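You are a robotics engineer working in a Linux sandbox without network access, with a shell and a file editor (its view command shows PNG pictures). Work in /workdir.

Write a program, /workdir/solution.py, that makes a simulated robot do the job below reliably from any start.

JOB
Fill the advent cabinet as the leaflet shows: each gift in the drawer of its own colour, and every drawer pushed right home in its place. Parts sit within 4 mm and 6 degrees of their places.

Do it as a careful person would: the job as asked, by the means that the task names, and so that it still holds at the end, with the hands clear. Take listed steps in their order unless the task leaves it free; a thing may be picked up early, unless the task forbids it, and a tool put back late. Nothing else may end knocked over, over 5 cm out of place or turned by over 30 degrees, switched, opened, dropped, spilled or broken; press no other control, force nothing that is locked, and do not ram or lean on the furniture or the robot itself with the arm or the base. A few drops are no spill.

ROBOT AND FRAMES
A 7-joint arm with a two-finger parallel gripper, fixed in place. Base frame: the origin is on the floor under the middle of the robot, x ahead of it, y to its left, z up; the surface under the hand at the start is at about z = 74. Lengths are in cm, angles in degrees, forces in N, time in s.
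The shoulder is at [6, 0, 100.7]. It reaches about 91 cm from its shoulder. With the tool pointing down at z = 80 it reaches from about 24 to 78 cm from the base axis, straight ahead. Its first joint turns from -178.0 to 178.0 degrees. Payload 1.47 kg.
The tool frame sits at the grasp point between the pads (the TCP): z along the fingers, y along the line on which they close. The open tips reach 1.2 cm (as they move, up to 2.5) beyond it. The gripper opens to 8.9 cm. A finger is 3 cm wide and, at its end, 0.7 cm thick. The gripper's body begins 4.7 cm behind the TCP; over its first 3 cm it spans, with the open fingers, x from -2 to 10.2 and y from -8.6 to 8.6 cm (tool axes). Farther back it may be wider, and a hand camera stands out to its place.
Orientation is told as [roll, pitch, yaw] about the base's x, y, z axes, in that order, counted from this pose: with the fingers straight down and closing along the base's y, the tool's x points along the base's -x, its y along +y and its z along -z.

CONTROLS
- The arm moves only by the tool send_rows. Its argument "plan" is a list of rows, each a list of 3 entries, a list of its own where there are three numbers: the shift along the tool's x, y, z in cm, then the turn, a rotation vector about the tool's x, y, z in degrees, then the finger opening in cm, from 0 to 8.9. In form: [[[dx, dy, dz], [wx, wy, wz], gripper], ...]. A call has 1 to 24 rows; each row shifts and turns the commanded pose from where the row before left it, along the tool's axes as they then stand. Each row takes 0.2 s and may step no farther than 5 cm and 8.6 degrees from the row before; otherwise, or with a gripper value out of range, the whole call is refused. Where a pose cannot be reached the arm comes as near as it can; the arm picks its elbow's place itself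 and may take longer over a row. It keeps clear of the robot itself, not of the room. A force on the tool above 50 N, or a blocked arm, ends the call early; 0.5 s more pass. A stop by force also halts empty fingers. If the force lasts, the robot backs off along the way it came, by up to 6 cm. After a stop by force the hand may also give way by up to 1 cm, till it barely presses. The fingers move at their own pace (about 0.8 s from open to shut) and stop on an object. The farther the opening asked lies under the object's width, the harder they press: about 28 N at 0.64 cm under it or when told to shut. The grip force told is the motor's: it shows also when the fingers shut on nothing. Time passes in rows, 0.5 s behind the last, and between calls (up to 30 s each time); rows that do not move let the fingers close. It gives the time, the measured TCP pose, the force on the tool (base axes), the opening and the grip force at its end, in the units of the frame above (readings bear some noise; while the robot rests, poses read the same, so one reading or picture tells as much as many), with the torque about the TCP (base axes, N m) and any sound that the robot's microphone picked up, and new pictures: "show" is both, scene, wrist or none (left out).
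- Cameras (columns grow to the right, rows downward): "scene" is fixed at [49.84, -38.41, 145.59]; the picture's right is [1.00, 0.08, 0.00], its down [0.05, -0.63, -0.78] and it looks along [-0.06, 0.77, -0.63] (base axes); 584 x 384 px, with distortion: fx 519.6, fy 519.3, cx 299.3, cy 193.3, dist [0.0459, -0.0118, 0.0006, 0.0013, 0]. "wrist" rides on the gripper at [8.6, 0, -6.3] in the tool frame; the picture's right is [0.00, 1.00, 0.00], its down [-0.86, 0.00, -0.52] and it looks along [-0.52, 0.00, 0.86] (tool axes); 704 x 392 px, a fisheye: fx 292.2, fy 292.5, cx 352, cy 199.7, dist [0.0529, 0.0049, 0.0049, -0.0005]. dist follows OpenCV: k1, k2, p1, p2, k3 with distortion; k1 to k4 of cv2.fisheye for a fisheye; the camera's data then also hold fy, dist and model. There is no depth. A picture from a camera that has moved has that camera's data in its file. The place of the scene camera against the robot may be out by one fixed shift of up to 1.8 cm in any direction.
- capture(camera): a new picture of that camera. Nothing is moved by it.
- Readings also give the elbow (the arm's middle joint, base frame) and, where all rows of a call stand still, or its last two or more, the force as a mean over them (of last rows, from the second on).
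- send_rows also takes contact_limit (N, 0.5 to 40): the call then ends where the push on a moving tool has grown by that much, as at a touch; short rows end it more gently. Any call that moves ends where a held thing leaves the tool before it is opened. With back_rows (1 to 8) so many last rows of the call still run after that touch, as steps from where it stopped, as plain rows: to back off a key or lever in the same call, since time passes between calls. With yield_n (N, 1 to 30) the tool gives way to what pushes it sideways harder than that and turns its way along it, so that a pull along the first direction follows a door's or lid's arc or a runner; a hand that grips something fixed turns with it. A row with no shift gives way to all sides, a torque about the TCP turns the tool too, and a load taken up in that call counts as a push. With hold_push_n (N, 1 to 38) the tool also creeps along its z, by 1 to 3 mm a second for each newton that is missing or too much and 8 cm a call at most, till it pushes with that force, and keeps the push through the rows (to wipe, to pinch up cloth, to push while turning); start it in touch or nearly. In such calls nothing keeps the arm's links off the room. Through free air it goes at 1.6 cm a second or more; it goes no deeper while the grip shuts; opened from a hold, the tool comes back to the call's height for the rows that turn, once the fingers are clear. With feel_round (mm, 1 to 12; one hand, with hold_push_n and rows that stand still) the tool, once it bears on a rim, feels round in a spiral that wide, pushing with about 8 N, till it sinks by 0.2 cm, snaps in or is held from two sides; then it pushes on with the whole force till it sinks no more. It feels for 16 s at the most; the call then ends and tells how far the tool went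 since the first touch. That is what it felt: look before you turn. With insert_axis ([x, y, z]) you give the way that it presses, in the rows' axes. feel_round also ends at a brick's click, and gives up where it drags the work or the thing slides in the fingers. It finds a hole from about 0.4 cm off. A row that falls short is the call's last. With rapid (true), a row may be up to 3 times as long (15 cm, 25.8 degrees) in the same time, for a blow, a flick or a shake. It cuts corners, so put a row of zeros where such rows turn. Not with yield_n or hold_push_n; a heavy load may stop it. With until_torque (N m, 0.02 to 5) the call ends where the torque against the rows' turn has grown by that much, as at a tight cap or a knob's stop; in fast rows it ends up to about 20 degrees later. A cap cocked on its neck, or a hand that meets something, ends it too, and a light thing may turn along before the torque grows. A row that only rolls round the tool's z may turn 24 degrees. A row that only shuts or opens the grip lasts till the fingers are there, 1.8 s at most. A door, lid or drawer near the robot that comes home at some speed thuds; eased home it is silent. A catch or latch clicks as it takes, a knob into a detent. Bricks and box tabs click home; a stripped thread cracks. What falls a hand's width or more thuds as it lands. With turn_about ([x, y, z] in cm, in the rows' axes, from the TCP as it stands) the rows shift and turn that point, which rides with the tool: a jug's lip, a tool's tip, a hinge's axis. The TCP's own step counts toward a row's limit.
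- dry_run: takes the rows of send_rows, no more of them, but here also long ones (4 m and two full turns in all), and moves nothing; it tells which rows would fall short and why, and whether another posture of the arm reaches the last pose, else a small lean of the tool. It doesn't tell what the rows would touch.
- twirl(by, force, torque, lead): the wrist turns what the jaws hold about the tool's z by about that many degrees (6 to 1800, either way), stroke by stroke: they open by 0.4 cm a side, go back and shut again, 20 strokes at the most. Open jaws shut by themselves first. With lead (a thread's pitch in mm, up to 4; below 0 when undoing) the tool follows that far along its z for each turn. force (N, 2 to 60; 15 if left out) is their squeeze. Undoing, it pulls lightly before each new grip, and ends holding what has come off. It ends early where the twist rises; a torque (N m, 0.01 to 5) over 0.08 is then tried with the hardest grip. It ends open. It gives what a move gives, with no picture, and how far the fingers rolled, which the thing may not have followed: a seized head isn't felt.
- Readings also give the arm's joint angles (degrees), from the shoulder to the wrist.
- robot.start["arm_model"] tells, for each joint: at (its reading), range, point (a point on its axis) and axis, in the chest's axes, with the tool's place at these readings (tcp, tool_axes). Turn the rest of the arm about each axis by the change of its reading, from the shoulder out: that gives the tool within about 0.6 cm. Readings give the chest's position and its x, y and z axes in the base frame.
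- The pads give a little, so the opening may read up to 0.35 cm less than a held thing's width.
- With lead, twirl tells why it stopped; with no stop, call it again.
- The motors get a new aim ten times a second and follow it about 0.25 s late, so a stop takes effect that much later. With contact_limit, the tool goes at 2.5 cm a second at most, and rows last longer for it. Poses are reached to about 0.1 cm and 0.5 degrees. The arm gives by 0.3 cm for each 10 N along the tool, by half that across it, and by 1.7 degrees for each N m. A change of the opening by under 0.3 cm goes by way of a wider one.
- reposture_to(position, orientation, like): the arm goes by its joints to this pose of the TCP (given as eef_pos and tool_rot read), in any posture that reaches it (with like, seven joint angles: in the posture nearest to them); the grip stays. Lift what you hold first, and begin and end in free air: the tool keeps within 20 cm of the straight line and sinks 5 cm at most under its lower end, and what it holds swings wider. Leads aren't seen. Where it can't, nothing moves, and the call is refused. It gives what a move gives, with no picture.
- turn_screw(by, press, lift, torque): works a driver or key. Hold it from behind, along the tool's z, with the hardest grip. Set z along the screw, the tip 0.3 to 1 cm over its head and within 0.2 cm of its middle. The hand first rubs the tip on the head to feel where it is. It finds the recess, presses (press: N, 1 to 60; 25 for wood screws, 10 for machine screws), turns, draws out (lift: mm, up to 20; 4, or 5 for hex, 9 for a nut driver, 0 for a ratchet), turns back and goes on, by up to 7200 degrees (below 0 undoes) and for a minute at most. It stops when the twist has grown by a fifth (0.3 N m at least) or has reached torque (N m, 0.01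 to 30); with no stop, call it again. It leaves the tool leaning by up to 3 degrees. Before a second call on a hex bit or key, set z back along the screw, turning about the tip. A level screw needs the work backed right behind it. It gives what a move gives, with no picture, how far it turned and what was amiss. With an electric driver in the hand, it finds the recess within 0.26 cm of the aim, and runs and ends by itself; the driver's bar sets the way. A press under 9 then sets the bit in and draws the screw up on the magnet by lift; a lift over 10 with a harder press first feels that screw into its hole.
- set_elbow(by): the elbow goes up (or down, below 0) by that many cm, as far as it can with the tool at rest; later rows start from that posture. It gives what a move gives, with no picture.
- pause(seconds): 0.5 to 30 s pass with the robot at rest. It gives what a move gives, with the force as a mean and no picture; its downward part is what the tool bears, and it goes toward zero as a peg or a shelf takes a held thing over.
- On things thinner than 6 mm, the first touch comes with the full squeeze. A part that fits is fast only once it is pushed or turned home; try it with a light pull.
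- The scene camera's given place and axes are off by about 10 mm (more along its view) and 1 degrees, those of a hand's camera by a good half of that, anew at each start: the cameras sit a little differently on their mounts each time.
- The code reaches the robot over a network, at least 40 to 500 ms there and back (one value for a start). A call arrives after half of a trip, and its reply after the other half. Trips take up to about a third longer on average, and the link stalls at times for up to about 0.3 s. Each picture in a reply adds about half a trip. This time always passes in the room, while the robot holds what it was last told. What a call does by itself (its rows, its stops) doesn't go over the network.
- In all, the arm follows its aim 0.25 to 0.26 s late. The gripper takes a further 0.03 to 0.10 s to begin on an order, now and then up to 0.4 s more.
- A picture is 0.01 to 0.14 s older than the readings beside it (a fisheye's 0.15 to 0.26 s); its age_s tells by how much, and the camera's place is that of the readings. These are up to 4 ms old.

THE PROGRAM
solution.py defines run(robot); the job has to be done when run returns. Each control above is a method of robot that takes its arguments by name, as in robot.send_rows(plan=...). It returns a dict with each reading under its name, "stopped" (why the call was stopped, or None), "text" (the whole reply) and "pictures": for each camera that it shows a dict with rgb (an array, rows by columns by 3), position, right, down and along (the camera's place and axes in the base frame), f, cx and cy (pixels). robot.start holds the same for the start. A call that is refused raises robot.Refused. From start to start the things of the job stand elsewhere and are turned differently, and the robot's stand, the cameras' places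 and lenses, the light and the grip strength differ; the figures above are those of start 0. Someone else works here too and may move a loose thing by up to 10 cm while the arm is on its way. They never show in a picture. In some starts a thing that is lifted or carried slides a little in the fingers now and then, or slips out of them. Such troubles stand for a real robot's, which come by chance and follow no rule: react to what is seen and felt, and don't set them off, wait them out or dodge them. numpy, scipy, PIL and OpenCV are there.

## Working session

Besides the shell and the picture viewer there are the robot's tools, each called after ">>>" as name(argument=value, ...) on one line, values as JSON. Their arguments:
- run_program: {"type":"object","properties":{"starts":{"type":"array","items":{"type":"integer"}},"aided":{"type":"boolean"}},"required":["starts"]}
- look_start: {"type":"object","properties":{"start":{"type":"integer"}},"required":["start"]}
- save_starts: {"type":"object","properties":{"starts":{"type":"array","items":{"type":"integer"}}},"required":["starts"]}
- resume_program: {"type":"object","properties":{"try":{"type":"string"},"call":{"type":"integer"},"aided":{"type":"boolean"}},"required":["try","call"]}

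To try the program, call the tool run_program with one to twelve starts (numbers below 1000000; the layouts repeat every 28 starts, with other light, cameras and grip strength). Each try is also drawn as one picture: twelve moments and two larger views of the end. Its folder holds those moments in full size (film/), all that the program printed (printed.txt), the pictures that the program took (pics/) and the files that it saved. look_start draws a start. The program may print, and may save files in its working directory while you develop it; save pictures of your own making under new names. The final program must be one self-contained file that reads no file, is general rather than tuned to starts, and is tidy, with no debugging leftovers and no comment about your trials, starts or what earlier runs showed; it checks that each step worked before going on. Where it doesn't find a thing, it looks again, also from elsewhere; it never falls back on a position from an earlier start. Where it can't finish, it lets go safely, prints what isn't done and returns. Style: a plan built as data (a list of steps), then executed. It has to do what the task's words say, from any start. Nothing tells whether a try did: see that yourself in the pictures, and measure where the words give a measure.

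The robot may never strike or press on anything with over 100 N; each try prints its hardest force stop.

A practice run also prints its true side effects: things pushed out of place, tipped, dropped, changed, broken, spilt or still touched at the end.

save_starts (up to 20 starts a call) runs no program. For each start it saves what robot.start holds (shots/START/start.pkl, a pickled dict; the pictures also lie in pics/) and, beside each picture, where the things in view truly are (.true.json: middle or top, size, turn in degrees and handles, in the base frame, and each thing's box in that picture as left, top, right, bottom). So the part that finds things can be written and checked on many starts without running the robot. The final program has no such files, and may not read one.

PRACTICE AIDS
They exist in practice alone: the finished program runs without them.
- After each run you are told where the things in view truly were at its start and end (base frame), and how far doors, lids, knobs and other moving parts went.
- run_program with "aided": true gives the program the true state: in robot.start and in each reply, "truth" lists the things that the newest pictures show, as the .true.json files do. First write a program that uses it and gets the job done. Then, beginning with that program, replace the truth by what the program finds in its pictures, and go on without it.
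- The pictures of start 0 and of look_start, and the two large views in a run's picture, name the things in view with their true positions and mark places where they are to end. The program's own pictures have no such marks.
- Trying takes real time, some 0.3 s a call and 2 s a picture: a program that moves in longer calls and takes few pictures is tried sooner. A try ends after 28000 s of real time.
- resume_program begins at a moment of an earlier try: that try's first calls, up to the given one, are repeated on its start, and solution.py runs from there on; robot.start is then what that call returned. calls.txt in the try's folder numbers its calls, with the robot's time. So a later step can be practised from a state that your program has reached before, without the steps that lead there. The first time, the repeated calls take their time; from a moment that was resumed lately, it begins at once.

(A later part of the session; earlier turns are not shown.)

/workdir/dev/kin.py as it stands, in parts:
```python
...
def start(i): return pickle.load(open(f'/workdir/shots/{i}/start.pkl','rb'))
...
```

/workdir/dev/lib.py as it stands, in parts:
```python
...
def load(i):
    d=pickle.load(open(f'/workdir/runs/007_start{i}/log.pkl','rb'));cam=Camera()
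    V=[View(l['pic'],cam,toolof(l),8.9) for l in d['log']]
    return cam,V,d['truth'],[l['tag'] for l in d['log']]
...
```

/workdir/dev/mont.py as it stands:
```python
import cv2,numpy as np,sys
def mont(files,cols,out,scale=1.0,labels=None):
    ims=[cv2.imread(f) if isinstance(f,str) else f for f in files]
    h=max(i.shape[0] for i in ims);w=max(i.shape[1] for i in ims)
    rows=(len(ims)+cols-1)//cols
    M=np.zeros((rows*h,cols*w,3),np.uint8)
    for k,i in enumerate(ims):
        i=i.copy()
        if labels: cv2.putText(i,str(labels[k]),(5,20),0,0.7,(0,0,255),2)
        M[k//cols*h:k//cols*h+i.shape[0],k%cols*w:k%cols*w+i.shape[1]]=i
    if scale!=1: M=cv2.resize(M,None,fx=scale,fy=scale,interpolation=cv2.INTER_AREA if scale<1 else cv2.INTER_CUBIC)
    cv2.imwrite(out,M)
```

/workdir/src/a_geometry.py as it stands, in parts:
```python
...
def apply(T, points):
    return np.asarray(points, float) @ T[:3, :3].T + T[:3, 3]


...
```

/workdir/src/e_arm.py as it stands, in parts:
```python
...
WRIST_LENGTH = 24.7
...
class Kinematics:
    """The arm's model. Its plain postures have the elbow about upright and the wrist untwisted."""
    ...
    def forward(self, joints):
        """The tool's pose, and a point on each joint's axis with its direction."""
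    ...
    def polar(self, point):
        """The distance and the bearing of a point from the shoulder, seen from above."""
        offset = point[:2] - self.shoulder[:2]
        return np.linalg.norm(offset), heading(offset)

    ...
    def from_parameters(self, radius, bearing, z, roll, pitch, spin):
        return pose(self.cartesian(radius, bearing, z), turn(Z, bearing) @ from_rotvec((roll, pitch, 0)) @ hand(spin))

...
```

```bash
cd /workdir; cat src/h_job.py
```

```text
# ---------------------------------------------------------------- handling things

# Where the hand looks over the table from: radius, bearing, height, pitch and spin.
LOOKOUTS = [(43, 50, 103, 38, 0), (47, 88, 103, 31, 0), (67, 80, 106, 22, 0), (70, 54, 106, 20, 0),
            (68, 26, 106, 24, 0), (46, 10, 103, 35, 0), (46, 55, 103, 25, -100)]
FURTHER_LOOKOUTS = [(42, -25, 103, 25, 0), (66, -5, 106, 25, 0), (40, 30, 104, 0, 0), (40, 75, 104, 0, 0),
                    (64, 100, 106, 25, 0), (44, 120, 103, 25, 0)]

# Sideways and upward shifts tried, one after the other, where a drawer meets the rim of its cell.
NUDGES = [(0, 0), (0, 0.12), (0, -0.12), (0.15, 0), (-0.15, 0), (0, 0.25), (0, -0.22)]


class Setback(Exception):
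    """Something didn't go as planned; the hand is free to move, and the step can be tried again."""


class Handler:
    """Looks for things, picks them up and puts them down."""

    def __init__(self, robot):
        self.arm, self.kinematics = Arm(robot), Kinematics(robot.start)
        self.world = World(self.arm)
        self.planner = Planner(self.kinematics, self.world)
        self.load = self.grip = None
        self.given_up = set()

    # ---- moving

    def move(self, poses, pace=4.0, **options):
        """Follow the poses. Gives False if something stopped the arm; a lost load is a setback."""
        arrived = self.arm.follow(poses, pace, **options)
        if self.load and (self.arm.opening < 0.5 * self.grip.width or "left the tool" in (self.arm.reading["stopped"] or "")):
            lost, self.load = self.load, None
            lost.lose()
            raise Setback(f"the {lost.name} slipped out of the fingers")
        return arrived

    def travel(self, goal, opening=None):
        """Go to a pose by a free way; empty fingers take the opening on the way."""
        opening = self.grip.width if self.load else opening
        legs = self.planner.route(goal, max(opening, self.arm.opening), self.load)
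        if legs is None:
            raise Setback("there is no free way")
        self.arm.grip = self.arm.grip if self.load else opening
        for leg in legs:
            if max(apart(self.arm.pose, leg[-1])) > 0.5 and not self.move(leg):
                raise Setback("the arm was stopped on its way")
        if not self.load:
            self.straighten()

    def straighten(self):
        """Bring elbow and wrist back to their plain posture where they have wandered off; higher up if need be."""
        arm, here = self.arm, self.arm.pose
        for T, worth_it in ((here, 30), (shifted(here, Z * max(0, 102 - here[2, 3])), 70)):
            plain = self.kinematics.posture(T)
            if plain is None or plain[5] < 15 or np.abs(plain - arm.joints)[[2, 4]].max() < worth_it:
                break
            if T is not here:
                self.move([T])
            if all(self.planner.is_clear(self.kinematics.forward(joints)[0], arm.opening, self.planner.obstacles(), 1.5)
                   for joints in np.linspace(arm.joints, plain, 9)[1:-1]):
                arm.reposture(T, plain)
                break
        if apart(arm.pose, here)[0] > 1:
            self.move([here])

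    def feel_down(self, T, limit=4.0):
        """Come down to a pose, the last of it slowly. Gives how far over it something stopped the hand."""
        self.move(line(self.arm.pose, above(T, 0.8), 0.5) + line(above(T, 0.8), T, 0.17), contact_limit=limit)
        return self.arm.pose[2, 3] - T[2, 3]

    # ---- looking

    def look(self):
        """Take a picture and bring the world up to date with it; a part that has gone from sight is a setback."""
        view = self.world.picture()
        missing = self.world.missing()
        self.world.review(view)
        for thing in self.world.missing():
            if thing not in missing:
                raise Setback(f"the {thing.name} is no longer where it was")
            if thing.colour:
                self.world.find(thing, [view])
        return view

    def views_from(self, lookouts):
        """Pictures from those of the lookouts that the hand can get to."""
        for radius, bearing, z, pitch, spin in lookouts:
            goal = pose(self.kinematics.cartesian(radius, bearing, z), hand(bearing + spin, pitch))
            if self.planner.route(goal, WIDE_OPEN, self.load):
                self.travel(goal, WIDE_OPEN)
                yield self.world.picture()

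    def lookouts_over(self, place):
        radius, bearing = self.kinematics.polar(place)
        return [(np.clip(radius - 6, 42, 66), bearing, 99, 25, 0), (np.clip(radius, 44, 68), bearing - 12, 102, 10, 40)]

    def survey(self):
        """Look over the whole table, learn the camera's place and find all things."""
        world = self.world
        views = list(self.views_from(LOOKOUTS))
        if not world.find(world.board, views):
            views += self.views_from(FURTHER_LOOKOUTS)
            if not world.find(world.board, views):
                raise Setback("the board isn't to be seen")
        world.calibrate([world.board], views, [10, 7, 4, 3])
        for thing in world.missing():
            world.find(thing, views)
        level = [d for d in world.drawers.values() if d.pose is not None and self.planner.is_flat(d)]
        world.calibrate([world.board, *level], views, [4, 3, 3])
        if world.cabinet.pose is not None:
            fit([world.cabinet], views, world.known(), [4, 3, 3])
        self.search()

    def search(self):
        """Look for what is missing: first round the place where it was lost, then from all the lookouts."""
        world = self.world
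        wanted = [t for t in world.missing() if t not in self.given_up]
        near = [at for t in wanted[:2] if t.lost_at is not None for at in self.lookouts_over(t.lost_at)[::-1]]
        views = []
        for view in self.views_from(near + LOOKOUTS + FURTHER_LOOKOUTS if wanted else []):
            views.append(view)
            world.review(view)
            for thing in world.missing():
                if thing.colour or len(views) > 1:
                    any(world.find(thing, some) for some in (views, [view])[:len(views)])
            if set(world.missing()) <= self.given_up:
                return
        self.given_up.update(world.missing())

    def locate(self, thing):
        """Make sure that a thing's place is known, by a new search if need be."""
        if thing.pose is None:
            self.given_up.discard(thing)
            self.search()
        if thing.pose is None:
            raise Setback(f"the {thing.name} isn't to be seen")

    def inspect(self, thing):
        """Look closely at the thing under the hand; at one that may lean, from two sides."""
        views = [self.look()]
        if thing is self.world.cabinet:
            self.world.follow_cabinet(views[0])
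        else:
            if not is_level(thing) or abs(board_margin(self.world.board, thing.place)) < thing.shape.high[1] + 0.3:
                here = self.arm.pose
                for by in ((0, 5, 0), (0, -5, 0), (-4, 0, 0)):
                    aside = shifted(here @ pose(by), Z * 2)
                    if self.planner.route(aside, self.arm.opening, self.load):
                        self.travel(aside, self.arm.grip)
                        views.append(self.look())
                        break
            if not self.world.find(thing, views):
                thing.lose()
        if thing.pose is None:
            raise Setback(f"the {thing.name} is no longer where it was")
        return views[0]

    # ---- gripping

    def reach_for(self, thing, choose):
        """Bring the hand over a thing and look at it, till the move that choose() gives can start from there."""
        move = choose()
        for _ in range(4):
            if move is None:
                break
            self.travel(above(thing.pose @ move.grip.pose), move.grip.opening)
            place = thing.place
            view = self.inspect(thing)
            move = choose()
            if move and np.linalg.norm(thing.place - place) < 1.5:
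                return move, view
        raise Setback(f"the {thing.name} can't be gripped as it lies")

    def pick(self, thing, grip):
        T = thing.pose @ grip.pose
        distance, angle = apart(self.arm.pose, above(T))
        if distance > 1 or angle > 6 or abs(grip.opening - self.arm.grip) > 0.05:
            self.travel(above(T), grip.opening)
        else:
            self.move([above(T)])
        if self.feel_down(T) > 0.35:
            self.move([above(T)], 2)
            raise Setback(f"the fingers met something on their way to the {thing.name}")
        self.arm.settle(T, 0.12)
        self.arm.set_grip(0)
        if not -0.35 < self.arm.opening - grip.width < 0.3 or self.arm.opening < 0.15:
            self.arm.set_grip(max(grip.opening, self.arm.opening + 0.6))
            self.move([above(T)], 2)
            raise Setback(f"the fingers didn't close squarely on the {thing.name}")
        # The pads centre the thing and square it up; along them it stays where it was.
        offset = inverse(self.arm.pose) @ thing.pose
        square = inverse(grip.pose)
        offset[1, 3], offset[:3, :3] = square[1, 3], align(offset[:3, :3] @ grip.pose[:3, 1], Y) @ offset[:3, :3]
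        thing.put(self.arm.pose @ offset, self.arm)
        self.load, self.grip = thing, grip
        self.move([shifted(self.arm.pose, Z * LIFT)], 0.6)

    def let_go(self, opening, holder=None):
        thing, T = self.load, self.load.pose
        self.arm.set_grip(opening)
        thing.put(T, holder)
        self.load = None

    def set_down(self, target):
        """Carry the load to a pose on the board and leave it there."""
        thing = self.load
        T = target @ inverse(thing.offset)
        self.travel(above(T, LIFT + 2 * (thing is not self.world.cabinet)))
        if self.feel_down(shifted(T, -0.1 * Z), 9.0 if thing is self.world.cabinet else 3.0) > 1.2:
            self.move([above(T)], 1)
            raise Setback(f"the spot for the {thing.name} is no longer free")
        self.let_go(self.grip.opening)
        thing.put(target)
        self.move([above(T)], 2)

    def relocate(self, part, keep_clear=(), patience=2):
        """Move a part to a handier spot; whatever keeps the hand from it goes first."""
        if self.planner.relocation(part, keep_clear) is None and patience:
            things, hands = self.planner.in_the_way(part)
            for other in things:
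                if other is self.world.cabinet:
                    self.move_cabinet([part])
                elif other.colour and other.holder is None:
                    self.relocate(other, [*keep_clear, *hands], patience - 1)
        move, _ = self.reach_for(part, lambda: self.planner.relocation(part, keep_clear))
        self.pick(part, move.grip)
        self.set_down(move.target)

    def make_ready(self, part):
        for _ in range(4):
            self.locate(part)
            if self.planner.is_ready(part, self.planner.obstacles([part])):
                return
            self.relocate(part)
        raise Setback(f"the {part.name} won't stand where it can be used")

    def move_cabinet(self, stuck):
        """Lift the cabinet by its gable and stand it on the board, facing the robot and clear of the stuck parts."""
        cabinet = self.world.cabinet
        move, crowd = self.planner.cabinet_move(stuck)
        if move is None:
            raise Setback("there is no spot for the cabinet")
        room = Thing("room", CABINET_ROOM, T=move.target)
        for part in crowd:
            self.relocate(part, [room], 1)
        self.reach_for(cabinet, lambda: move)
        self.pick(cabinet, move.grip)
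        self.set_down(move.target)
        self.see_cabinet()

    def see_cabinet(self):
        """Look at the cabinet's front from a little way off."""
        cabinet = self.world.cabinet
        self.travel(cabinet.pose @ pose((0, -9, 19), hand(90, 45)), WIDE_OPEN)
        self.world.follow_cabinet(self.look())
        if cabinet.pose is None:
            raise Setback("the cabinet is no longer where it was")

    def put_load_down(self):
        """Leave what is held at a free spot, the same way up."""
        load, planner = self.load, self.planner
        grip = self.grip._replace(pose=inverse(load.offset))
        if load is self.world.cabinet:
            move, _ = planner.cabinet_move(self.world.loose(), grip)
        else:
            move = (planner.move_to_spot(load, upward_axis(load), planner.is_ready, held_by=grip)
                    or planner.move_to_spot(load, upward_axis(load), anywhere, held_by=grip))
        if move is None:
            raise Setback(f"there is no spot for the {load.name}")
        self.set_down(move.target)

    def regroup(self):
        """After a setback: put down what is held, look round the hand's place, and find what is missing."""
        world = self.world
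        if world.board.pose is None:
            return
        if self.load:
            world.review(world.picture())
            self.put_load_down()
        for view in self.views_from(self.lookouts_over(self.arm.pose[:3, 3])[:1]):
            world.review(view)
            for part in world.missing():
                if part.colour:
                    world.find(part, [view])
        self.search()

    def withdraw(self):
        """Let go of anything still held, on whatever lies below, and lift the hand clear."""
        if self.load:
            self.load.put(self.load.pose, self.arm)
            self.arm.follow([shifted(self.arm.pose, Z * (TABLE_Z - self.load.bottom))], 0.4, contact_limit=8)
            self.let_go(self.arm.opening + 1)
            self.arm.follow([above(self.arm.pose)], 2)
        self.arm.follow([above(self.arm.pose, 15)], 0.5, contact_limit=8)


# ---------------------------------------------------------------- the steps of the job

class Job(Handler):
    """Each step has an action, and a test of whether it is done."""

    def __init__(self, robot):
        super().__init__(robot)
        self.homes = {colour: cell(column, row) for colour, _, column, row in LEAFLET_STEPS}
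        self.stand, self.checked = None, False

    def is_surveyed(self):
        return self.world.board.pose is not None and self.world.cabinet.pose is not None

    def cabinet_stands(self):
        now = self.world.cabinet.pose
        return now is not None and self.stand is not None and max(apart(now, self.stand)) < 2

    def is_packed(self, colour):
        return self.world.gifts[colour].is_packed

    def is_slid_in(self, colour):
        return self.world.drawers[colour].holder is self.world.cabinet

    def standing_out(self, colour):
        return self.homes[colour][1, 3] - self.world.drawers[colour].offset[1, 3]

    def is_home(self, colour):
        return self.is_slid_in(colour) and self.standing_out(colour) < 0.22

    def is_checked(self):
        return self.checked

    def grip_choice(self, part, grips):
        """Gives a function that picks the best usable one of the grips."""
        return lambda: next((Move(g, None) for g in self.planner.usable_grips(part, grips) if self.planner.is_flat(part)), None)

    def stand_cabinet(self):
        """See to it that the cabinet stands where its cells can be reached, and shuts no part in."""
        cabinet = self.world.cabinet
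        self.locate(cabinet)
        stuck = self.planner.shut_in(cabinet)
        if stuck or not self.planner.is_workable(cabinet.pose):
            self.move_cabinet(stuck)
        if self.planner.is_workable(cabinet.pose):
            self.stand = cabinet.pose

    def pack(self, colour):
        """Put a gift into the middle of its drawer."""
        world, drawer, gift = self.world, self.world.drawers[colour], self.world.gifts[colour]
        self.make_ready(drawer)
        self.make_ready(gift)
        move, _ = self.reach_for(gift, self.grip_choice(gift, top_grips(gift)))
        self.pick(gift, move.grip)
        drops = [Grip(T, move.grip.width, move.grip.width + 0.9) for T in drop_poses()]
        drop, view = self.reach_for(drawer, self.grip_choice(drawer, drops))
        if world.follow_load(gift, view)[0] > 0.33:
            raise Setback(f"the {gift.name} has slid in the fingers")
        T = drawer.pose @ drop.grip.pose @ pose(-gift.offset[:3, 3] * (0.7, 1, 0))
        self.move([above(T), shifted(T, Z * 3)], 2)
        self.arm.settle(shifted(T, Z * 3), 0.08)
        if self.feel_down(T, 3.0) > 0.4:
            self.move([above(T)], 2)
            raise Setback(f"the {gift.name} met the rim of its drawer")
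        self.arm.settle(T, 0.08)
        self.let_go(self.arm.opening + 0.5)
        gift.put(drawer.pose @ standing(gift.shape, (0, 0), np.eye(3), DRAWER_WALL - DRAWER_SIZE[2] / 2), drawer)
        self.move([shifted(T, Z), above(T)], 1.5)

    def slide_in(self, colour):
        """Take a filled drawer by its front and slide it well into its cell."""
        world, planner, drawer, home = self.world, self.planner, self.world.drawers[colour], self.homes[colour]
        grip = front_grips()[0]
        lane = planner.lane(world.cabinet.pose, home)
        sweep = [planner.hand_at(T, 5.8) for T in lane] + [drawer.at(T @ inverse(grip.pose)) for T in lane[:4]]
        for part in planner.touched(sweep, [t for t in world.loose() if t is not drawer], 0.6):
            self.relocate(part, sweep)
        self.make_ready(drawer)
        self.reach_for(drawer, self.grip_choice(drawer, [grip]))
        self.pick(drawer, grip)
        self.travel(lane[1])
        for nudge in NUDGES:
            if self.try_cell(drawer, home @ pose((nudge[0], 0, nudge[1]))):
                break
        else:
            raise Setback(f"the {drawer.name} won't go into its cell")
        depth = (inverse(world.cabinet.pose @ home) @ drawer.pose)[1, 3]
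        self.let_go(self.arm.opening + 0.8, world.cabinet)
        drawer.offset = home @ pose(Y * depth)
        self.move([world.cabinet.pose @ home @ push_pose(1 - depth)], 1.5)

    def try_cell(self, drawer, home):
        """Take aim and slide the held drawer in. Gives False, with the hand back, if it meets the cell's rim."""
        world, start = self.world, self.arm.pose
        view = self.look()
        world.follow_cabinet(view)
        if world.cabinet.pose is None:
            raise Setback("the cabinet is no longer where it was")
        slid, turned = world.follow_load(drawer, view)
        if slid > 0.7 or turned > 10:
            raise Setback(f"the {drawer.name} has slid in the fingers")

        def at(distance):
            return world.cabinet.pose @ home @ before_cell(distance) @ inverse(drawer.offset)

        def distance():
            return (inverse(drawer.pose) @ world.cabinet.pose @ home @ before_cell(0))[1, 3]

        self.move([at(1.5), at(0.5)], 0.7)
        self.arm.settle(at(0.5))
        self.move([at(-0.6)], 0.14, contact_limit=3)
        if distance() > -0.35:
            self.move([at(1), start], 1)
            return False
        for _ in range(4):
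            if self.move([at(-SLIDE_IN)], 0.25, contact_limit=3.5) or distance() < 0.4 - SLIDE_IN:
                break
        if distance() > -2:
            self.move([at(1), start], 0.5)
            return False
        return True

    def push_home(self, colour):
        """Ease a drawer home with the fingertips on both sides of its knob, and see that it is."""
        world, drawer = self.world, self.world.drawers[colour]

        def at(short):
            return world.cabinet.pose @ self.homes[colour] @ push_pose(short)

        ready = at(self.standing_out(colour) + 1)
        if apart(self.arm.pose, ready)[0] > 1:
            self.travel(at(7), 2.1)
        self.arm.set_grip(2.1)
        self.move([ready], 1)
        self.arm.settle(ready, 0.12)
        self.move([at(0.6)], 0.35, contact_limit=5)
        self.move([at(-0.2)], 0.08, contact_limit=2.5)
        drawer.offset = self.homes[colour]
        self.move([at(2), at(7)], 2)
        self.see_drawers([colour])

    def see_drawers(self, colours):
        view = self.look()
        self.world.follow_cabinet(view)
        if self.world.cabinet.pose is None:
            raise Setback("the cabinet is no longer where it was")
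        for drawer in [self.world.drawers[c] for c in colours]:
            if not self.world.follow_drawer(drawer, view):
                drawer.lose()
                raise Setback(f"the {drawer.name} isn't in its cell")

    def check(self):
        """Look at the cabinet's front once more, half by half."""
        for columns in ((0, 1), (2, 3)):
            self.travel(self.world.cabinet.pose @ cell(np.mean(columns), 1) @ push_pose(9), WIDE_OPEN)
            self.see_drawers([c for c, _, column, _ in LEAFLET_STEPS if column in columns and self.is_slid_in(c)])
        self.checked = True


# ---------------------------------------------------------------- the plan

Step = namedtuple("Step", "text action test arguments needs")
TRIES = 8


def make_plan():
    """The steps in the leaflet's order. A step can begin once the steps that it needs are done."""
    survey = Step("find the things", Job.survey, Job.is_surveyed, (), ())
    cabinet = Step("stand the cabinet on the board", Job.stand_cabinet, Job.cabinet_stands, (), (survey,))
    plan = [survey, cabinet]
    for colour, _, _, _ in LEAFLET_STEPS:
        pack = Step(f"put the {colour} gift into its drawer", Job.pack, Job.is_packed, (colour,), (survey,))
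        slide = Step(f"slide the {colour} drawer into its cell", Job.slide_in, Job.is_slid_in, (colour,), (cabinet, pack))
        plan += [pack, slide, Step(f"push the {colour} drawer home", Job.push_home, Job.is_home, (colour,), (cabinet, slide))]
    return plan + [Step("check the cabinet", Job.check, Job.is_checked, (), (cabinet,))]


def run(robot):
    job, plan, tries = Job(robot), make_plan(), Counter()

    def is_done(step):
        return step.test(job, *step.arguments)

    def next_step():
        """The first step that is open; one that a later mishap has undone comes up again."""
        return next((s for s in plan if tries[s] < TRIES and all(map(is_done, s.needs)) and not is_done(s)), None)

    upset = False
    while step := next_step():
        tries[step] += 1
        try:
            if upset:
                job.regroup()
                upset = False
            if not is_done(step):
                print(step.text)
                step.action(job, *step.arguments)
        except (Setback, robot.Refused) as setback:
            print(f"  {setback}")
            upset = True
    job.withdraw()
    undone = [step.text for step in plan if not is_done(step)]
    print("Not done: " + "; ".join(undone) if undone else "The cabinet is filled.")
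```

```bash
cd /workdir; cat dev/fake.py dev/lib.py dev/ed.py dev/build.py exp/debug.py exp/e2.py
```

```text
"""Kinematic stand-in: the world model is the truth; tests reach, grips, routes and the plan's logic."""
from lib import *
import traceback
class Fake:
    class Refused(Exception): pass
    def __init__(s,i):
        s.start=pickle.load(open(f'/workdir/shots/{i}/start.pkl','rb'));s.K=Kinematics(s.start);s.T=toolof(s.start);s.q=np.array(s.start['joint angles'],float)
        s.op=8.9;s.t=0;s.calls=0;s.pics=0;s.job=None;s.worst=[]
    def reading(s,stopped=None):
        s.calls+=1;s.t+=0.8
        return {'t':s.t,'eef_pos':s.T[:3,3],'tool_rot':Rotation.from_matrix(s.T[:3,:3]@R0).as_euler('xyz',degrees=True),'opening':s.op,'joint angles':s.q.copy(),'stopped':stopped,'wrist_force':[0,0,0]}
    def ik(s):
        q=s.K.solve(s.T,s.q)
        if q is None: q=s.K.posture(s.T)
        if q is None: s.worst.append(s.K.parameters(s.T).round())
        else: s.q=q
    def send_rows(s,plan,show=None,contact_limit=None):
        assert 1<=len(plan)<=24
        for d,w,g in plan:
            assert np.linalg.norm(d)<=5 and np.linalg.norm(w)<=8.6
            s.T=s.T@pose(d,from_rotvec(w));s.t+=max(.2,np.linalg.norm(d)/2.5 if contact_limit else 0);s.ik()
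        if g==0: s.op=s.job.width
        else: s.op=g
        return s.reading()
    def reposture_to(s,position,orientation,like):
        s.q=np.array(like);s.T=pose(position,Rotation.from_euler('xyz',orientation,degrees=True).as_matrix()@R0);s.t+=1.5;s.rep=getattr(s,'rep',0)+1;return s.reading()
def play(i,state=None,verbose=False):
    R=Fake(i);S=state or pickle.load(open(f'/workdir/dev/state{i}.pkl','rb'));picks=[];ev=[]
    class J(Job):
        def __init__(s,r):
            super().__init__(r);r.job=s;w=s.world
            def pic(): r.pics+=1;s.arm.rest();return None
            w.picture=pic;w.review=lambda v:None;w.find=lambda t,v:t.pose is not None;w.calibrate=lambda*a:None
            w.follow_cabinet=lambda v:None;w.follow_load=lambda l,v:(0,0);w.follow_drawer=lambda d,v:True;w.see_gift=lambda*a:None
        def pick(s,t,g):
            s.width=g.width;picks.append(t.name)
            if verbose: print('   pick',t.name,s.kinematics.parameters(t.pose@g.pose).round(),'t %.0f'%R.t)
            super().pick(t,g)
        def travel(s,goal,opening=None):
            try: super().travel(goal,opening)
            except Setback:
                K=s.kinematics;P=s.planner;ob=P.obstacles([s.load] if s.load else []);op=s.grip.width if s.load else opening
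                m='      noway %s -> %s load %s post %s touch %s %s'%(K.parameters(s.arm.pose).round(),K.parameters(goal).round(),s.load and s.load.name,K.posture(goal),[t.name for t in P.touched([P.hand_at(goal,max(op,s.arm.opening))],ob,.1)],[f.name for f in traceback.extract_stack()[-4:-1]])
                if not said: print(m);said.append(m)
                raise
        def reach_for(s,t,choose):
            try: return super().reach_for(t,choose)
            except Setback as e:
                if not said and 'gripped' in str(e):
                    P=s.planner;said.append(1)
                    print('      nogrip',t.name,np.round(s.kinematics.polar(t.place)),'z %.1f tilt %.0f margin %.1f'%(t.place[2],t.tilt,board_margin(s.world.board,t.place)),'leaf',apply(inverse(s.world.leaflet.pose),t.place),'cab',apply(inverse(s.world.cabinet.pose),t.place),[len(list(P.usable_grips(t,loose_grips(t),ob))) for ob in ([],[s.world.leaflet],[s.world.cabinet],None)])
                raise
    said=[]
    def survey(s):
        for v in s.views_from(LOOKOUTS): pass
        for t in s.world.things: t.pose=S[t.name]
    G=globals();import lib
    oj,os_=lib.Job,lib.Job.survey;lib.Job.survey=survey
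    lib.Job=J;lib.print=lambda m:(ev.append(m),verbose and print(m))
    t0=time.process_time()
    try: lib.run(R)
    except Exception: traceback.print_exc()
    finally: lib.Job=oj;oj.survey=os_
    extra=Counter(picks);extra.subtract({n:1 for n in SHAPES if ' ' in n})
    print(i,ev[-1][:150],'| t %.0f calls %d pics %d rep %d cpu %.0f'%(R.t,R.calls,R.pics,getattr(R,'rep',0),time.process_time()-t0),'short',len(R.worst),R.worst[:1],'extra',sum(v for v in extra.values() if v>0),dict(Counter(e.strip() for e in ev if e[0]==' ')),flush=True)
    return R
if __name__=='__main__':
    for i in eval(sys.argv[1]): play(i,verbose=len(sys.argv)>2)
import glob,pickle,sys,time
exec(''.join(open(f).read() for f in sorted(glob.glob('/workdir/src/*.py'),key=lambda f:f.replace('_','!'))))
from mont import mont
R0=np.diag([-1.,1.,-1.])
def toolof(r): return pose(r['eef_pos'],Rotation.from_euler('xyz',r['tool_rot'],degrees=True).as_matrix()@R0)
SS=[0,1,3,4,5,6,7,8,9,10,11,12]
def load(i):
    d=pickle.load(open(f'/workdir/runs/007_start{i}/log.pkl','rb'));cam=Camera()
    V=[View(l['pic'],cam,toolof(l),8.9) for l in d['log']]
    return cam,V,d['truth'],[l['tag'] for l in d['log']]
def load2(run='005'):
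    L=pickle.load(open(f'/workdir/runs/{run}_start2/log.pkl','rb'));cam=Camera()
    return cam,[View(l['pictures']['wrist'],cam,toolof(l),l['opening']) for l in L],{t['name']:t for l in L for t in l['truth']}
def true_thing(t):
    n=t['name'];R=turn(Z,t['yaw']);c=np.array(t['centre'])
    if 'drawer' in n: return Thing(n,DRAWER,n.split()[0],pose(c+R@Y*KNOB_LENGTH/2,R))
    if n=='advent cabinet': return Thing(n,CABINET,None,pose(c+R@[0,-3.8,-8.55],R))
    if 'board' in n: return Thing(n,BOARD,None,pose([c[0],c[1],74],R))
    for k,s in dict(reel=REEL,pot=POT,cube=CUBE,parcel=PARCEL).items():
        if k in n: return Thing(n,s,n.split()[0],pose(c,R))
def overlay(view,things,centre=None,r=None,sc=2,others=(),pts=None):
    im=np.clip(view.rgb[:,:,::-1]*255,0,255).astype(np.uint8);im[(view.clear<0.5)]//=2
    x0=y0=0
    if centre is not None:
        u=view.project(np.array(centre,float));rx,ry=r if isinstance(r,tuple) else (r,r);x0,y0=int(u[0]-rx),int(u[1]-ry)
        im=cv2.warpAffine(im,np.array([[1.,0,-x0],[0,1,-y0]]),(2*rx,2*ry))
    im=cv2.resize(im,None,fx=sc,fy=sc,interpolation=cv2.INTER_CUBIC)
    def dot(P,col):
        for u in view.project(P): cv2.circle(im,(int((u[0]-x0+.5)*sc),int((u[1]-y0+.5)*sc)),1,col,-1)
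    for t in things:
        for kind,col in ((OUTLINE,(255,255,255)),(TRIM,(255,0,0)),(CREASES,(0,255,255)))[:3 if t.colour else 1]:
            dot(visible_edges(t,view,[o for o in others if o.name!=t.name],kind)[0],col)
    if pts is not None: dot(pts,(0,0,255))
    return im
np.set_printoptions(precision=2,suppress=True,linewidth=160)
def logs(run):
    out=[]
    with open(f'/workdir/runs/{run}/log.pkl','rb') as f:
        while True:
            try: out.append(pickle.load(f))
            except EOFError: return out
def view_of(l,cam=None):
    if cam is None: cam=Camera();cam.error=l['error'];cam.gain=l['gain']
    return View(dict(l['pic'],rgb=cv2.imdecode(l['pic']['rgb'],1)),cam,l['tool'],l['opening'])
SHAPES={'board':BOARD,'cabinet':CABINET,'leaflet':LEAFLET,**{f'{c} drawer':DRAWER for c,*_ in LEAFLET_STEPS},**{f'{c} gift':s for c,s,*_ in LEAFLET_STEPS}}
def state_of(l): return {n:Thing(n,SHAPES[n],n.split()[0] if ' ' in n else None,T) for n,(T,h) in l['state'].items() if T is not None}
def tname(n): return 'cabinet' if 'cabinet' in n else n if 'drawer' in n else n.split()[0]+' gift'
def truth_of(l): return {tname(t['name']):t for t in l['truth'] or [] if t['size'][0]<25}
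def edit(f,*pairs):
    p='/workdir/src/'+f if '/' not in f else f
    s=open(p).read()
    for a,b in zip(pairs[::2],pairs[1::2]):
        if isinstance(a,tuple):
            assert s.count(a[0])==1,(f,a[0],s.count(a[0]))
            i=s.index(a[0]);j=s.index(a[1],i+1) if a[1] else len(s);s=s[:i]+b+s[j:]
        else:
            assert s.count(a)==1,(f,a,s.count(a));s=s.replace(a,b)
    open(p,'w').write(s)
import glob,sys
s=''.join(open(f).read() for f in sorted(glob.glob('/workdir/src/*.py'),key=lambda f:f.replace('_','!')))
for f in sys.argv[1:]: s+='\n'+open(f).read()
open('/workdir/solution.py','w').write(s.rstrip('\n')+'\n')

import pickle, time, sys, traceback, builtins
np.set_printoptions(precision=2,suppress=True,linewidth=200)
_LOG=[];_T0=time.time();_J=[None]
def _wrap(cls,name,after):
    f=getattr(cls,name)
    def g(self,*a,**k):
        r=f(self,*a,**k);after(self,r,*a,**k);return r
    setattr(cls,name,g)
def _state(w): return {t.name:(None if t.pose is None else t.pose.copy(),getattr(t.holder,'name','arm') if t.holder else None) for t in w.things}
def _pic(w,v):
    r=w.arm.reading;p=dict(r['pictures']['wrist']);p['rgb']=cv2.imencode('.png',p['rgb'])[1]
    fr=[f.name for f in traceback.extract_stack()[-7:-2] if f.name!='g']
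    _LOG.append(dict(tag='>'.join(fr[-3:]),pic=p,tool=w.arm.pose,opening=r['opening'],truth=r.get('truth'),state=_state(w),error=w.camera.error.copy(),gain=w.camera.gain,t=r['t']))
    with open('log.pkl','ab') as f: pickle.dump(_LOG.pop(),f)
    _N[0]+=1
_N=[-1];_C=[0]
_wrap(World,'picture',_pic)
def D(*a): print(f'    [{_N[0]} c{_C[0]}]',*a)
def _note(arm,r,reading):
    _C[0]+=reading is not arm.robot.start
    odd=[k for k in reading if k.startswith('out of') or 'sound' in k or 'heard' in k]
    q=np.array(reading['joint angles'])
    if reading['stopped'] or odd: D('t%.0f'%reading['t'],(reading['stopped'] or '').replace('the force on the tool changed by as much as was asked','touch').replace('stopped in ','').split(';')[0][:90],[(k[:12],str(reading[k])[:80]) for k in odd] or '','F',np.array(reading['wrist_force']),'q',q.round() if odd else '',traceback.extract_stack()[-6].name)
    with open('calls.pkl','ab') as f: pickle.dump({k:v for k,v in reading.items() if k not in('pictures','text','arm_model')},f)
_wrap(Arm,'note',_note)
def _find(w,r,t,views):
    if len(views)<5 and r and t.colour:
        o=w.besides(t);c=overlap(t,views,o)
        if c[0]<0.8 or t.tilt>1: D('find',t.name,t.place,'tilt %.0f'%t.tilt,np.array(c))
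    elif not r: D('NOT FOUND',t.name,len(views))
_wrap(World,'find',_find)
_wrap(World,'follow_load',lambda w,r,l,v:D('load',l.name,'%.2f %.1f'%r,l.offset[:3,3]))
_fc=World.follow_cabinet
def _follow(w,v):
    b=w.cabinet.pose;_fc(w,v)
    if w.cabinet.pose is not None:
        d=inverse(b)@w.cabinet.pose;D('cab',d[:2,3],'%.2f'%heading(d[:3,0]),'sup %.2f'%edge_support(w.cabinet,[v],w.known(),tolerance=2))
World.follow_cabinet=_follow
_wrap(World,'follow_drawer',lambda w,r,d,v:D('home',d.name,r,'%.2f'%(d.offset[1,3]-cell(0,0)[1,3]),'%.2f'%overlap(d,[v],w.besides(d))[0]))
_wrap(Handler,'pick',lambda h,r,t,g:D('picked',t.name,'op',h.arm.opening,'of %.2f'%g.width,h.kinematics.parameters(t.pose@g.pose).round()))
_wrap(Handler,'set_down',lambda h,r,T:D('set down',T[:3,3]))
_wrap(Job,'try_cell',lambda h,r,d,home:D('cell',r,np.array(h.arm.reading['wrist_force'])@h.world.cabinet.pose[:3,:3],'q',np.round(h.arm.reading['joint angles'])))
_wrap(Arm,'reposture',lambda a,r,T,q:D('reposture'))
def _dump(h,r): pickle.dump((_state(h.world),h.world.camera.error),open('survey.pkl','wb'))
_wrap(Handler,'survey',_dump)
_wrap(Handler,'survey',lambda h,r:D('cam',h.world.camera.error[:3,3],rotvec(h.world.camera.error[:3,:3]),'missing',[t.name for t in h.world.missing()],'odd',[(t.name,round(t.tilt)) for t in h.world.known() if t.tilt>1]))
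_run=run
def run(robot):
    _run(robot);D('real %.0f cpu %.0f'%(time.time()-_T0,time.process_time()))
import pickle
def run(robot):
    j=Job(robot);K=j.kinematics;arm=j.arm;rng=np.random.default_rng(0);out=[]
    K.high[3]=181;K.low[3]=0;K.low[5]=-60
    for r0,n,lo,hi in ((42,330,26,50),(62,70,66,86)):
        T=pose(K.cartesian(r0,45,103),hand(45));arm.reposture(T,K.posture(T));arm.rest()
        while n:
            lean=rng.uniform(0,50);d=rng.uniform(-180,180) if rng.random()<.4 else rng.uniform(-150,-30)
            p=[rng.uniform(lo,hi),45,rng.choice([78,82,86]),lean*np.cos(np.radians(d)),lean*np.sin(np.radians(d)),rng.uniform(-165,165) if rng.random()<.5 else rng.uniform(-50,50)]
            G=K.from_parameters(*p);q=K.posture(G)
            if q is None or 50<q[3]<148: continue
            n-=1;a=K.parameters(arm.pose);now=arm.pose;rows=[]
            for k in range(1,21):
                P=K.from_parameters(*(a+(np.array(p)-a)*k/20));s=inverse(now)@P;rows.append([s[:3,3].tolist(),rotvec(s[:3,:3]).tolist(),4]);now=P
            out.append((p,q,robot.dry_run(plan=rows)['text']))
    pickle.dump(out,open('dry.pkl','wb'))
```

```bash
cd /workdir/dev; cat > a1.py <<'E'
from lib import *
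import re
D=pickle.load(open('/workdir/runs/010_start2/dry.pkl','rb'))
print(len(D))
c=Counter(re.sub(r'[-\d.]+','#',t)[:260] for p,q,t in D)
for k,v in c.most_common(12): print(v,k)
E
python a1.py | head -60
```

```text
400
400 every row is in reach
```

```bash
cd /workdir/dev; cat > a1.py <<'E'
from lib import *
import re
D=pickle.load(open('/workdir/runs/010_start2/dry.pkl','rb'))
S=pickle.load(open('/workdir/shots/2/start.pkl','rb'));K=Kinematics(S);print(S['arm_model']['range'])
Q=np.array([q for p,q,t in D]);P=np.array([p for p,q,t in D])
print(Q[:330].min(0),Q[:330].max(0));print(Q[330:].min(0),Q[330:].max(0))
W=np.array([K.polar(K.forward(q)[1][5])[0] for q in Q]);print(np.percentile(W[:330],[0,1,5,25,50]))
for i in np.argsort(W)[:12]: print(P[i],Q[i],W[i].round(1))
print()
for i in np.argsort(-Q[:,3])[:8]: print(P[i],Q[i],W[i].round(1))
print()
for i in np.argsort(Q[:,3])[:8]: print(P[i],Q[i],W[i].round(1),np.linalg.norm(apply(K.from_parameters(*P[i]),(0,0,-WRIST_LENGTH))-K.shoulder))
print(D[0][2])
E
python a1.py | head -60; cat /workdir/runs/010_start2/printed.txt | head; ls /workdir/runs/010_start2
```

```text
[[-175.0, 175.0], [-116.0, 118.0], [-175.0, 175.0], [-3.0, 181.0], [-175.0, 175.0], [-95.0, 178.0], [-175.0, 175.0]]
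[  -5.68  -41.64  -41.25  148.   -138.82  -47.67 -161.32] [ 88.47  19.62  41.45 180.97 138.13  63.18 162.19]
[  32.93   56.3    -0.83   25.82  -56.82   23.9  -152.  ] [ 58.03  81.17   0.53  49.87  50.36  85.67 151.58]
[12.93 13.61 15.27 19.77 23.75]
[ 31.07  45.    86.    -8.7  -31.73 163.45] [  37.64  -37.64    1.47  180.97  -45.46    5.89 -125.31] 12.9
[ 29.61  45.    86.    22.57 -37.56 -26.94] [ 36.92 -41.61   0.45 180.12  80.64  26.3  -51.53] 13.0
[  27.01   45.     82.     28.82  -36.36 -141.53] [ 25.04 -31.12  -0.09 180.55  87.69  38.09  44.52] 13.4
[ 29.94  45.    78.     4.7  -22.44  17.27] [ 79.39 -12.21 -38.7  180.06   4.93 -12.56 -27.45] 13.6
[ 29.95  45.    82.    -6.57 -27.39 -45.17] [ 23.05 -26.22  12.59 180.46 -49.75  -4.61  86.47] 13.6
[ 28.01  45.    86.   -27.8  -28.45  -2.74] [ 63.96 -40.73  -0.11 177.51 -61.13  40.81  68.99] 14.0
[ 26.74  45.    82.    -7.29 -13.55  25.79] [ 46.79 -34.33   0.39 178.92 -19.34  23.26  -6.66] 14.0
[ 29.94  45.    86.    -2.7  -20.73 -22.44] [ 45.5  -39.38  -0.   177.34  -7.76  21.5   29.64] 14.2
[ 28.47  45.    86.   -10.65 -18.09 124.35] [ 49.92 -41.64  -0.1  176.38 -24.5   30.18 -99.86] 14.2
[ 27.13  45.    82.     0.33 -12.23 114.66] [  44.93  -32.84   -0.01  177.92    0.85   22.69 -115.49] 14.5
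[ 30.38  45.    86.    -3.7  -20.65 -22.83] [ 45.58 -37.68   0.02 176.38 -10.73  21.    32.76] 14.7
[ 29.41  45.    78.     3.3  -17.61  12.23] [ 61.31 -13.51 -17.67 178.15   7.48  -2.82 -21.29] 14.8

[ 31.07  45.    86.    -8.7  -31.73 163.45] [  37.64  -37.64    1.47  180.97  -45.46    5.89 -125.31] 12.9
[  27.01   45.     82.     28.82  -36.36 -141.53] [ 25.04 -31.12  -0.09 180.55  87.69  38.09  44.52] 13.4
[ 29.95  45.    82.    -6.57 -27.39 -45.17] [ 23.05 -26.22  12.59 180.46 -49.75  -4.61  86.47] 13.6
[ 29.61  45.    86.    22.57 -37.56 -26.94] [ 36.92 -41.61   0.45 180.12  80.64  26.3  -51.53] 13.0
[ 29.94  45.    78.     4.7  -22.44  17.27] [ 79.39 -12.21 -38.7  180.06   4.93 -12.56 -27.45] 13.6
[ 26.74  45.    82.    -7.29 -13.55  25.79] [ 46.79 -34.33   0.39 178.92 -19.34  23.26  -6.66] 14.0
[ 29.41  45.    78.     3.3  -17.61  12.23] [ 61.31 -13.51 -17.67 178.15   7.48  -2.82 -21.29] 14.8
[ 28.25  45.    78.     2.17 -14.54  -7.86] [ 50.03 -15.87  -2.47 178.09  14.68   3.26  -4.14] 14.9

[ 81.98  45.    82.   -34.78 -29.72 -82.3 ] [ 53.33  80.48  -0.19  25.82 -46.91  55.75 111.88] 64.8 71.76924267954247
[ 83.66  45.    86.   -34.   -35.41  21.69] [ 52.5   76.19  -0.07  29.54 -49.51  50.78  10.34] 64.8 71.39270484542007
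[ 79.96  45.    82.   -36.78 -24.47  21.27] [ 54.39  77.12  -0.19  30.29 -46.49  60.75   7.52] 64.7 71.87861915867822
[ 82.71  45.    78.   -28.06 -31.88 -44.24] [ 51.06  81.17  -0.38  30.37 -43.31  45.79  75.14] 64.5 71.19270853210189
[ 82.64  45.    86.   -24.35 -30.12  57.64] [ 50.58  71.53  -0.06  34.48 -34.91  49.9  -34.86] 64.5 71.43189866093753
[ 85.53  45.    86.     6.26 -37.48  -5.37] [43.95 73.23 -0.   34.63 11.27 35.14 -2.73] 64.5 70.73258670627837
[ 77.17  45.    86.    44.11 -19.08 -74.41] [32.93 71.44  0.12 34.69 50.36 70.93 46.18] 64.5 71.90054173118126
[ 81.51  45.    78.   -23.28 -27.22 132.79] [  50.26   77.24   -0.34   35.14  -34.78   46.58 -107.88] 64.4 71.20121525346912
every row is in reach
calls.txt
dry.pkl
film
film.png
pics
printed.txt
solution.py
```

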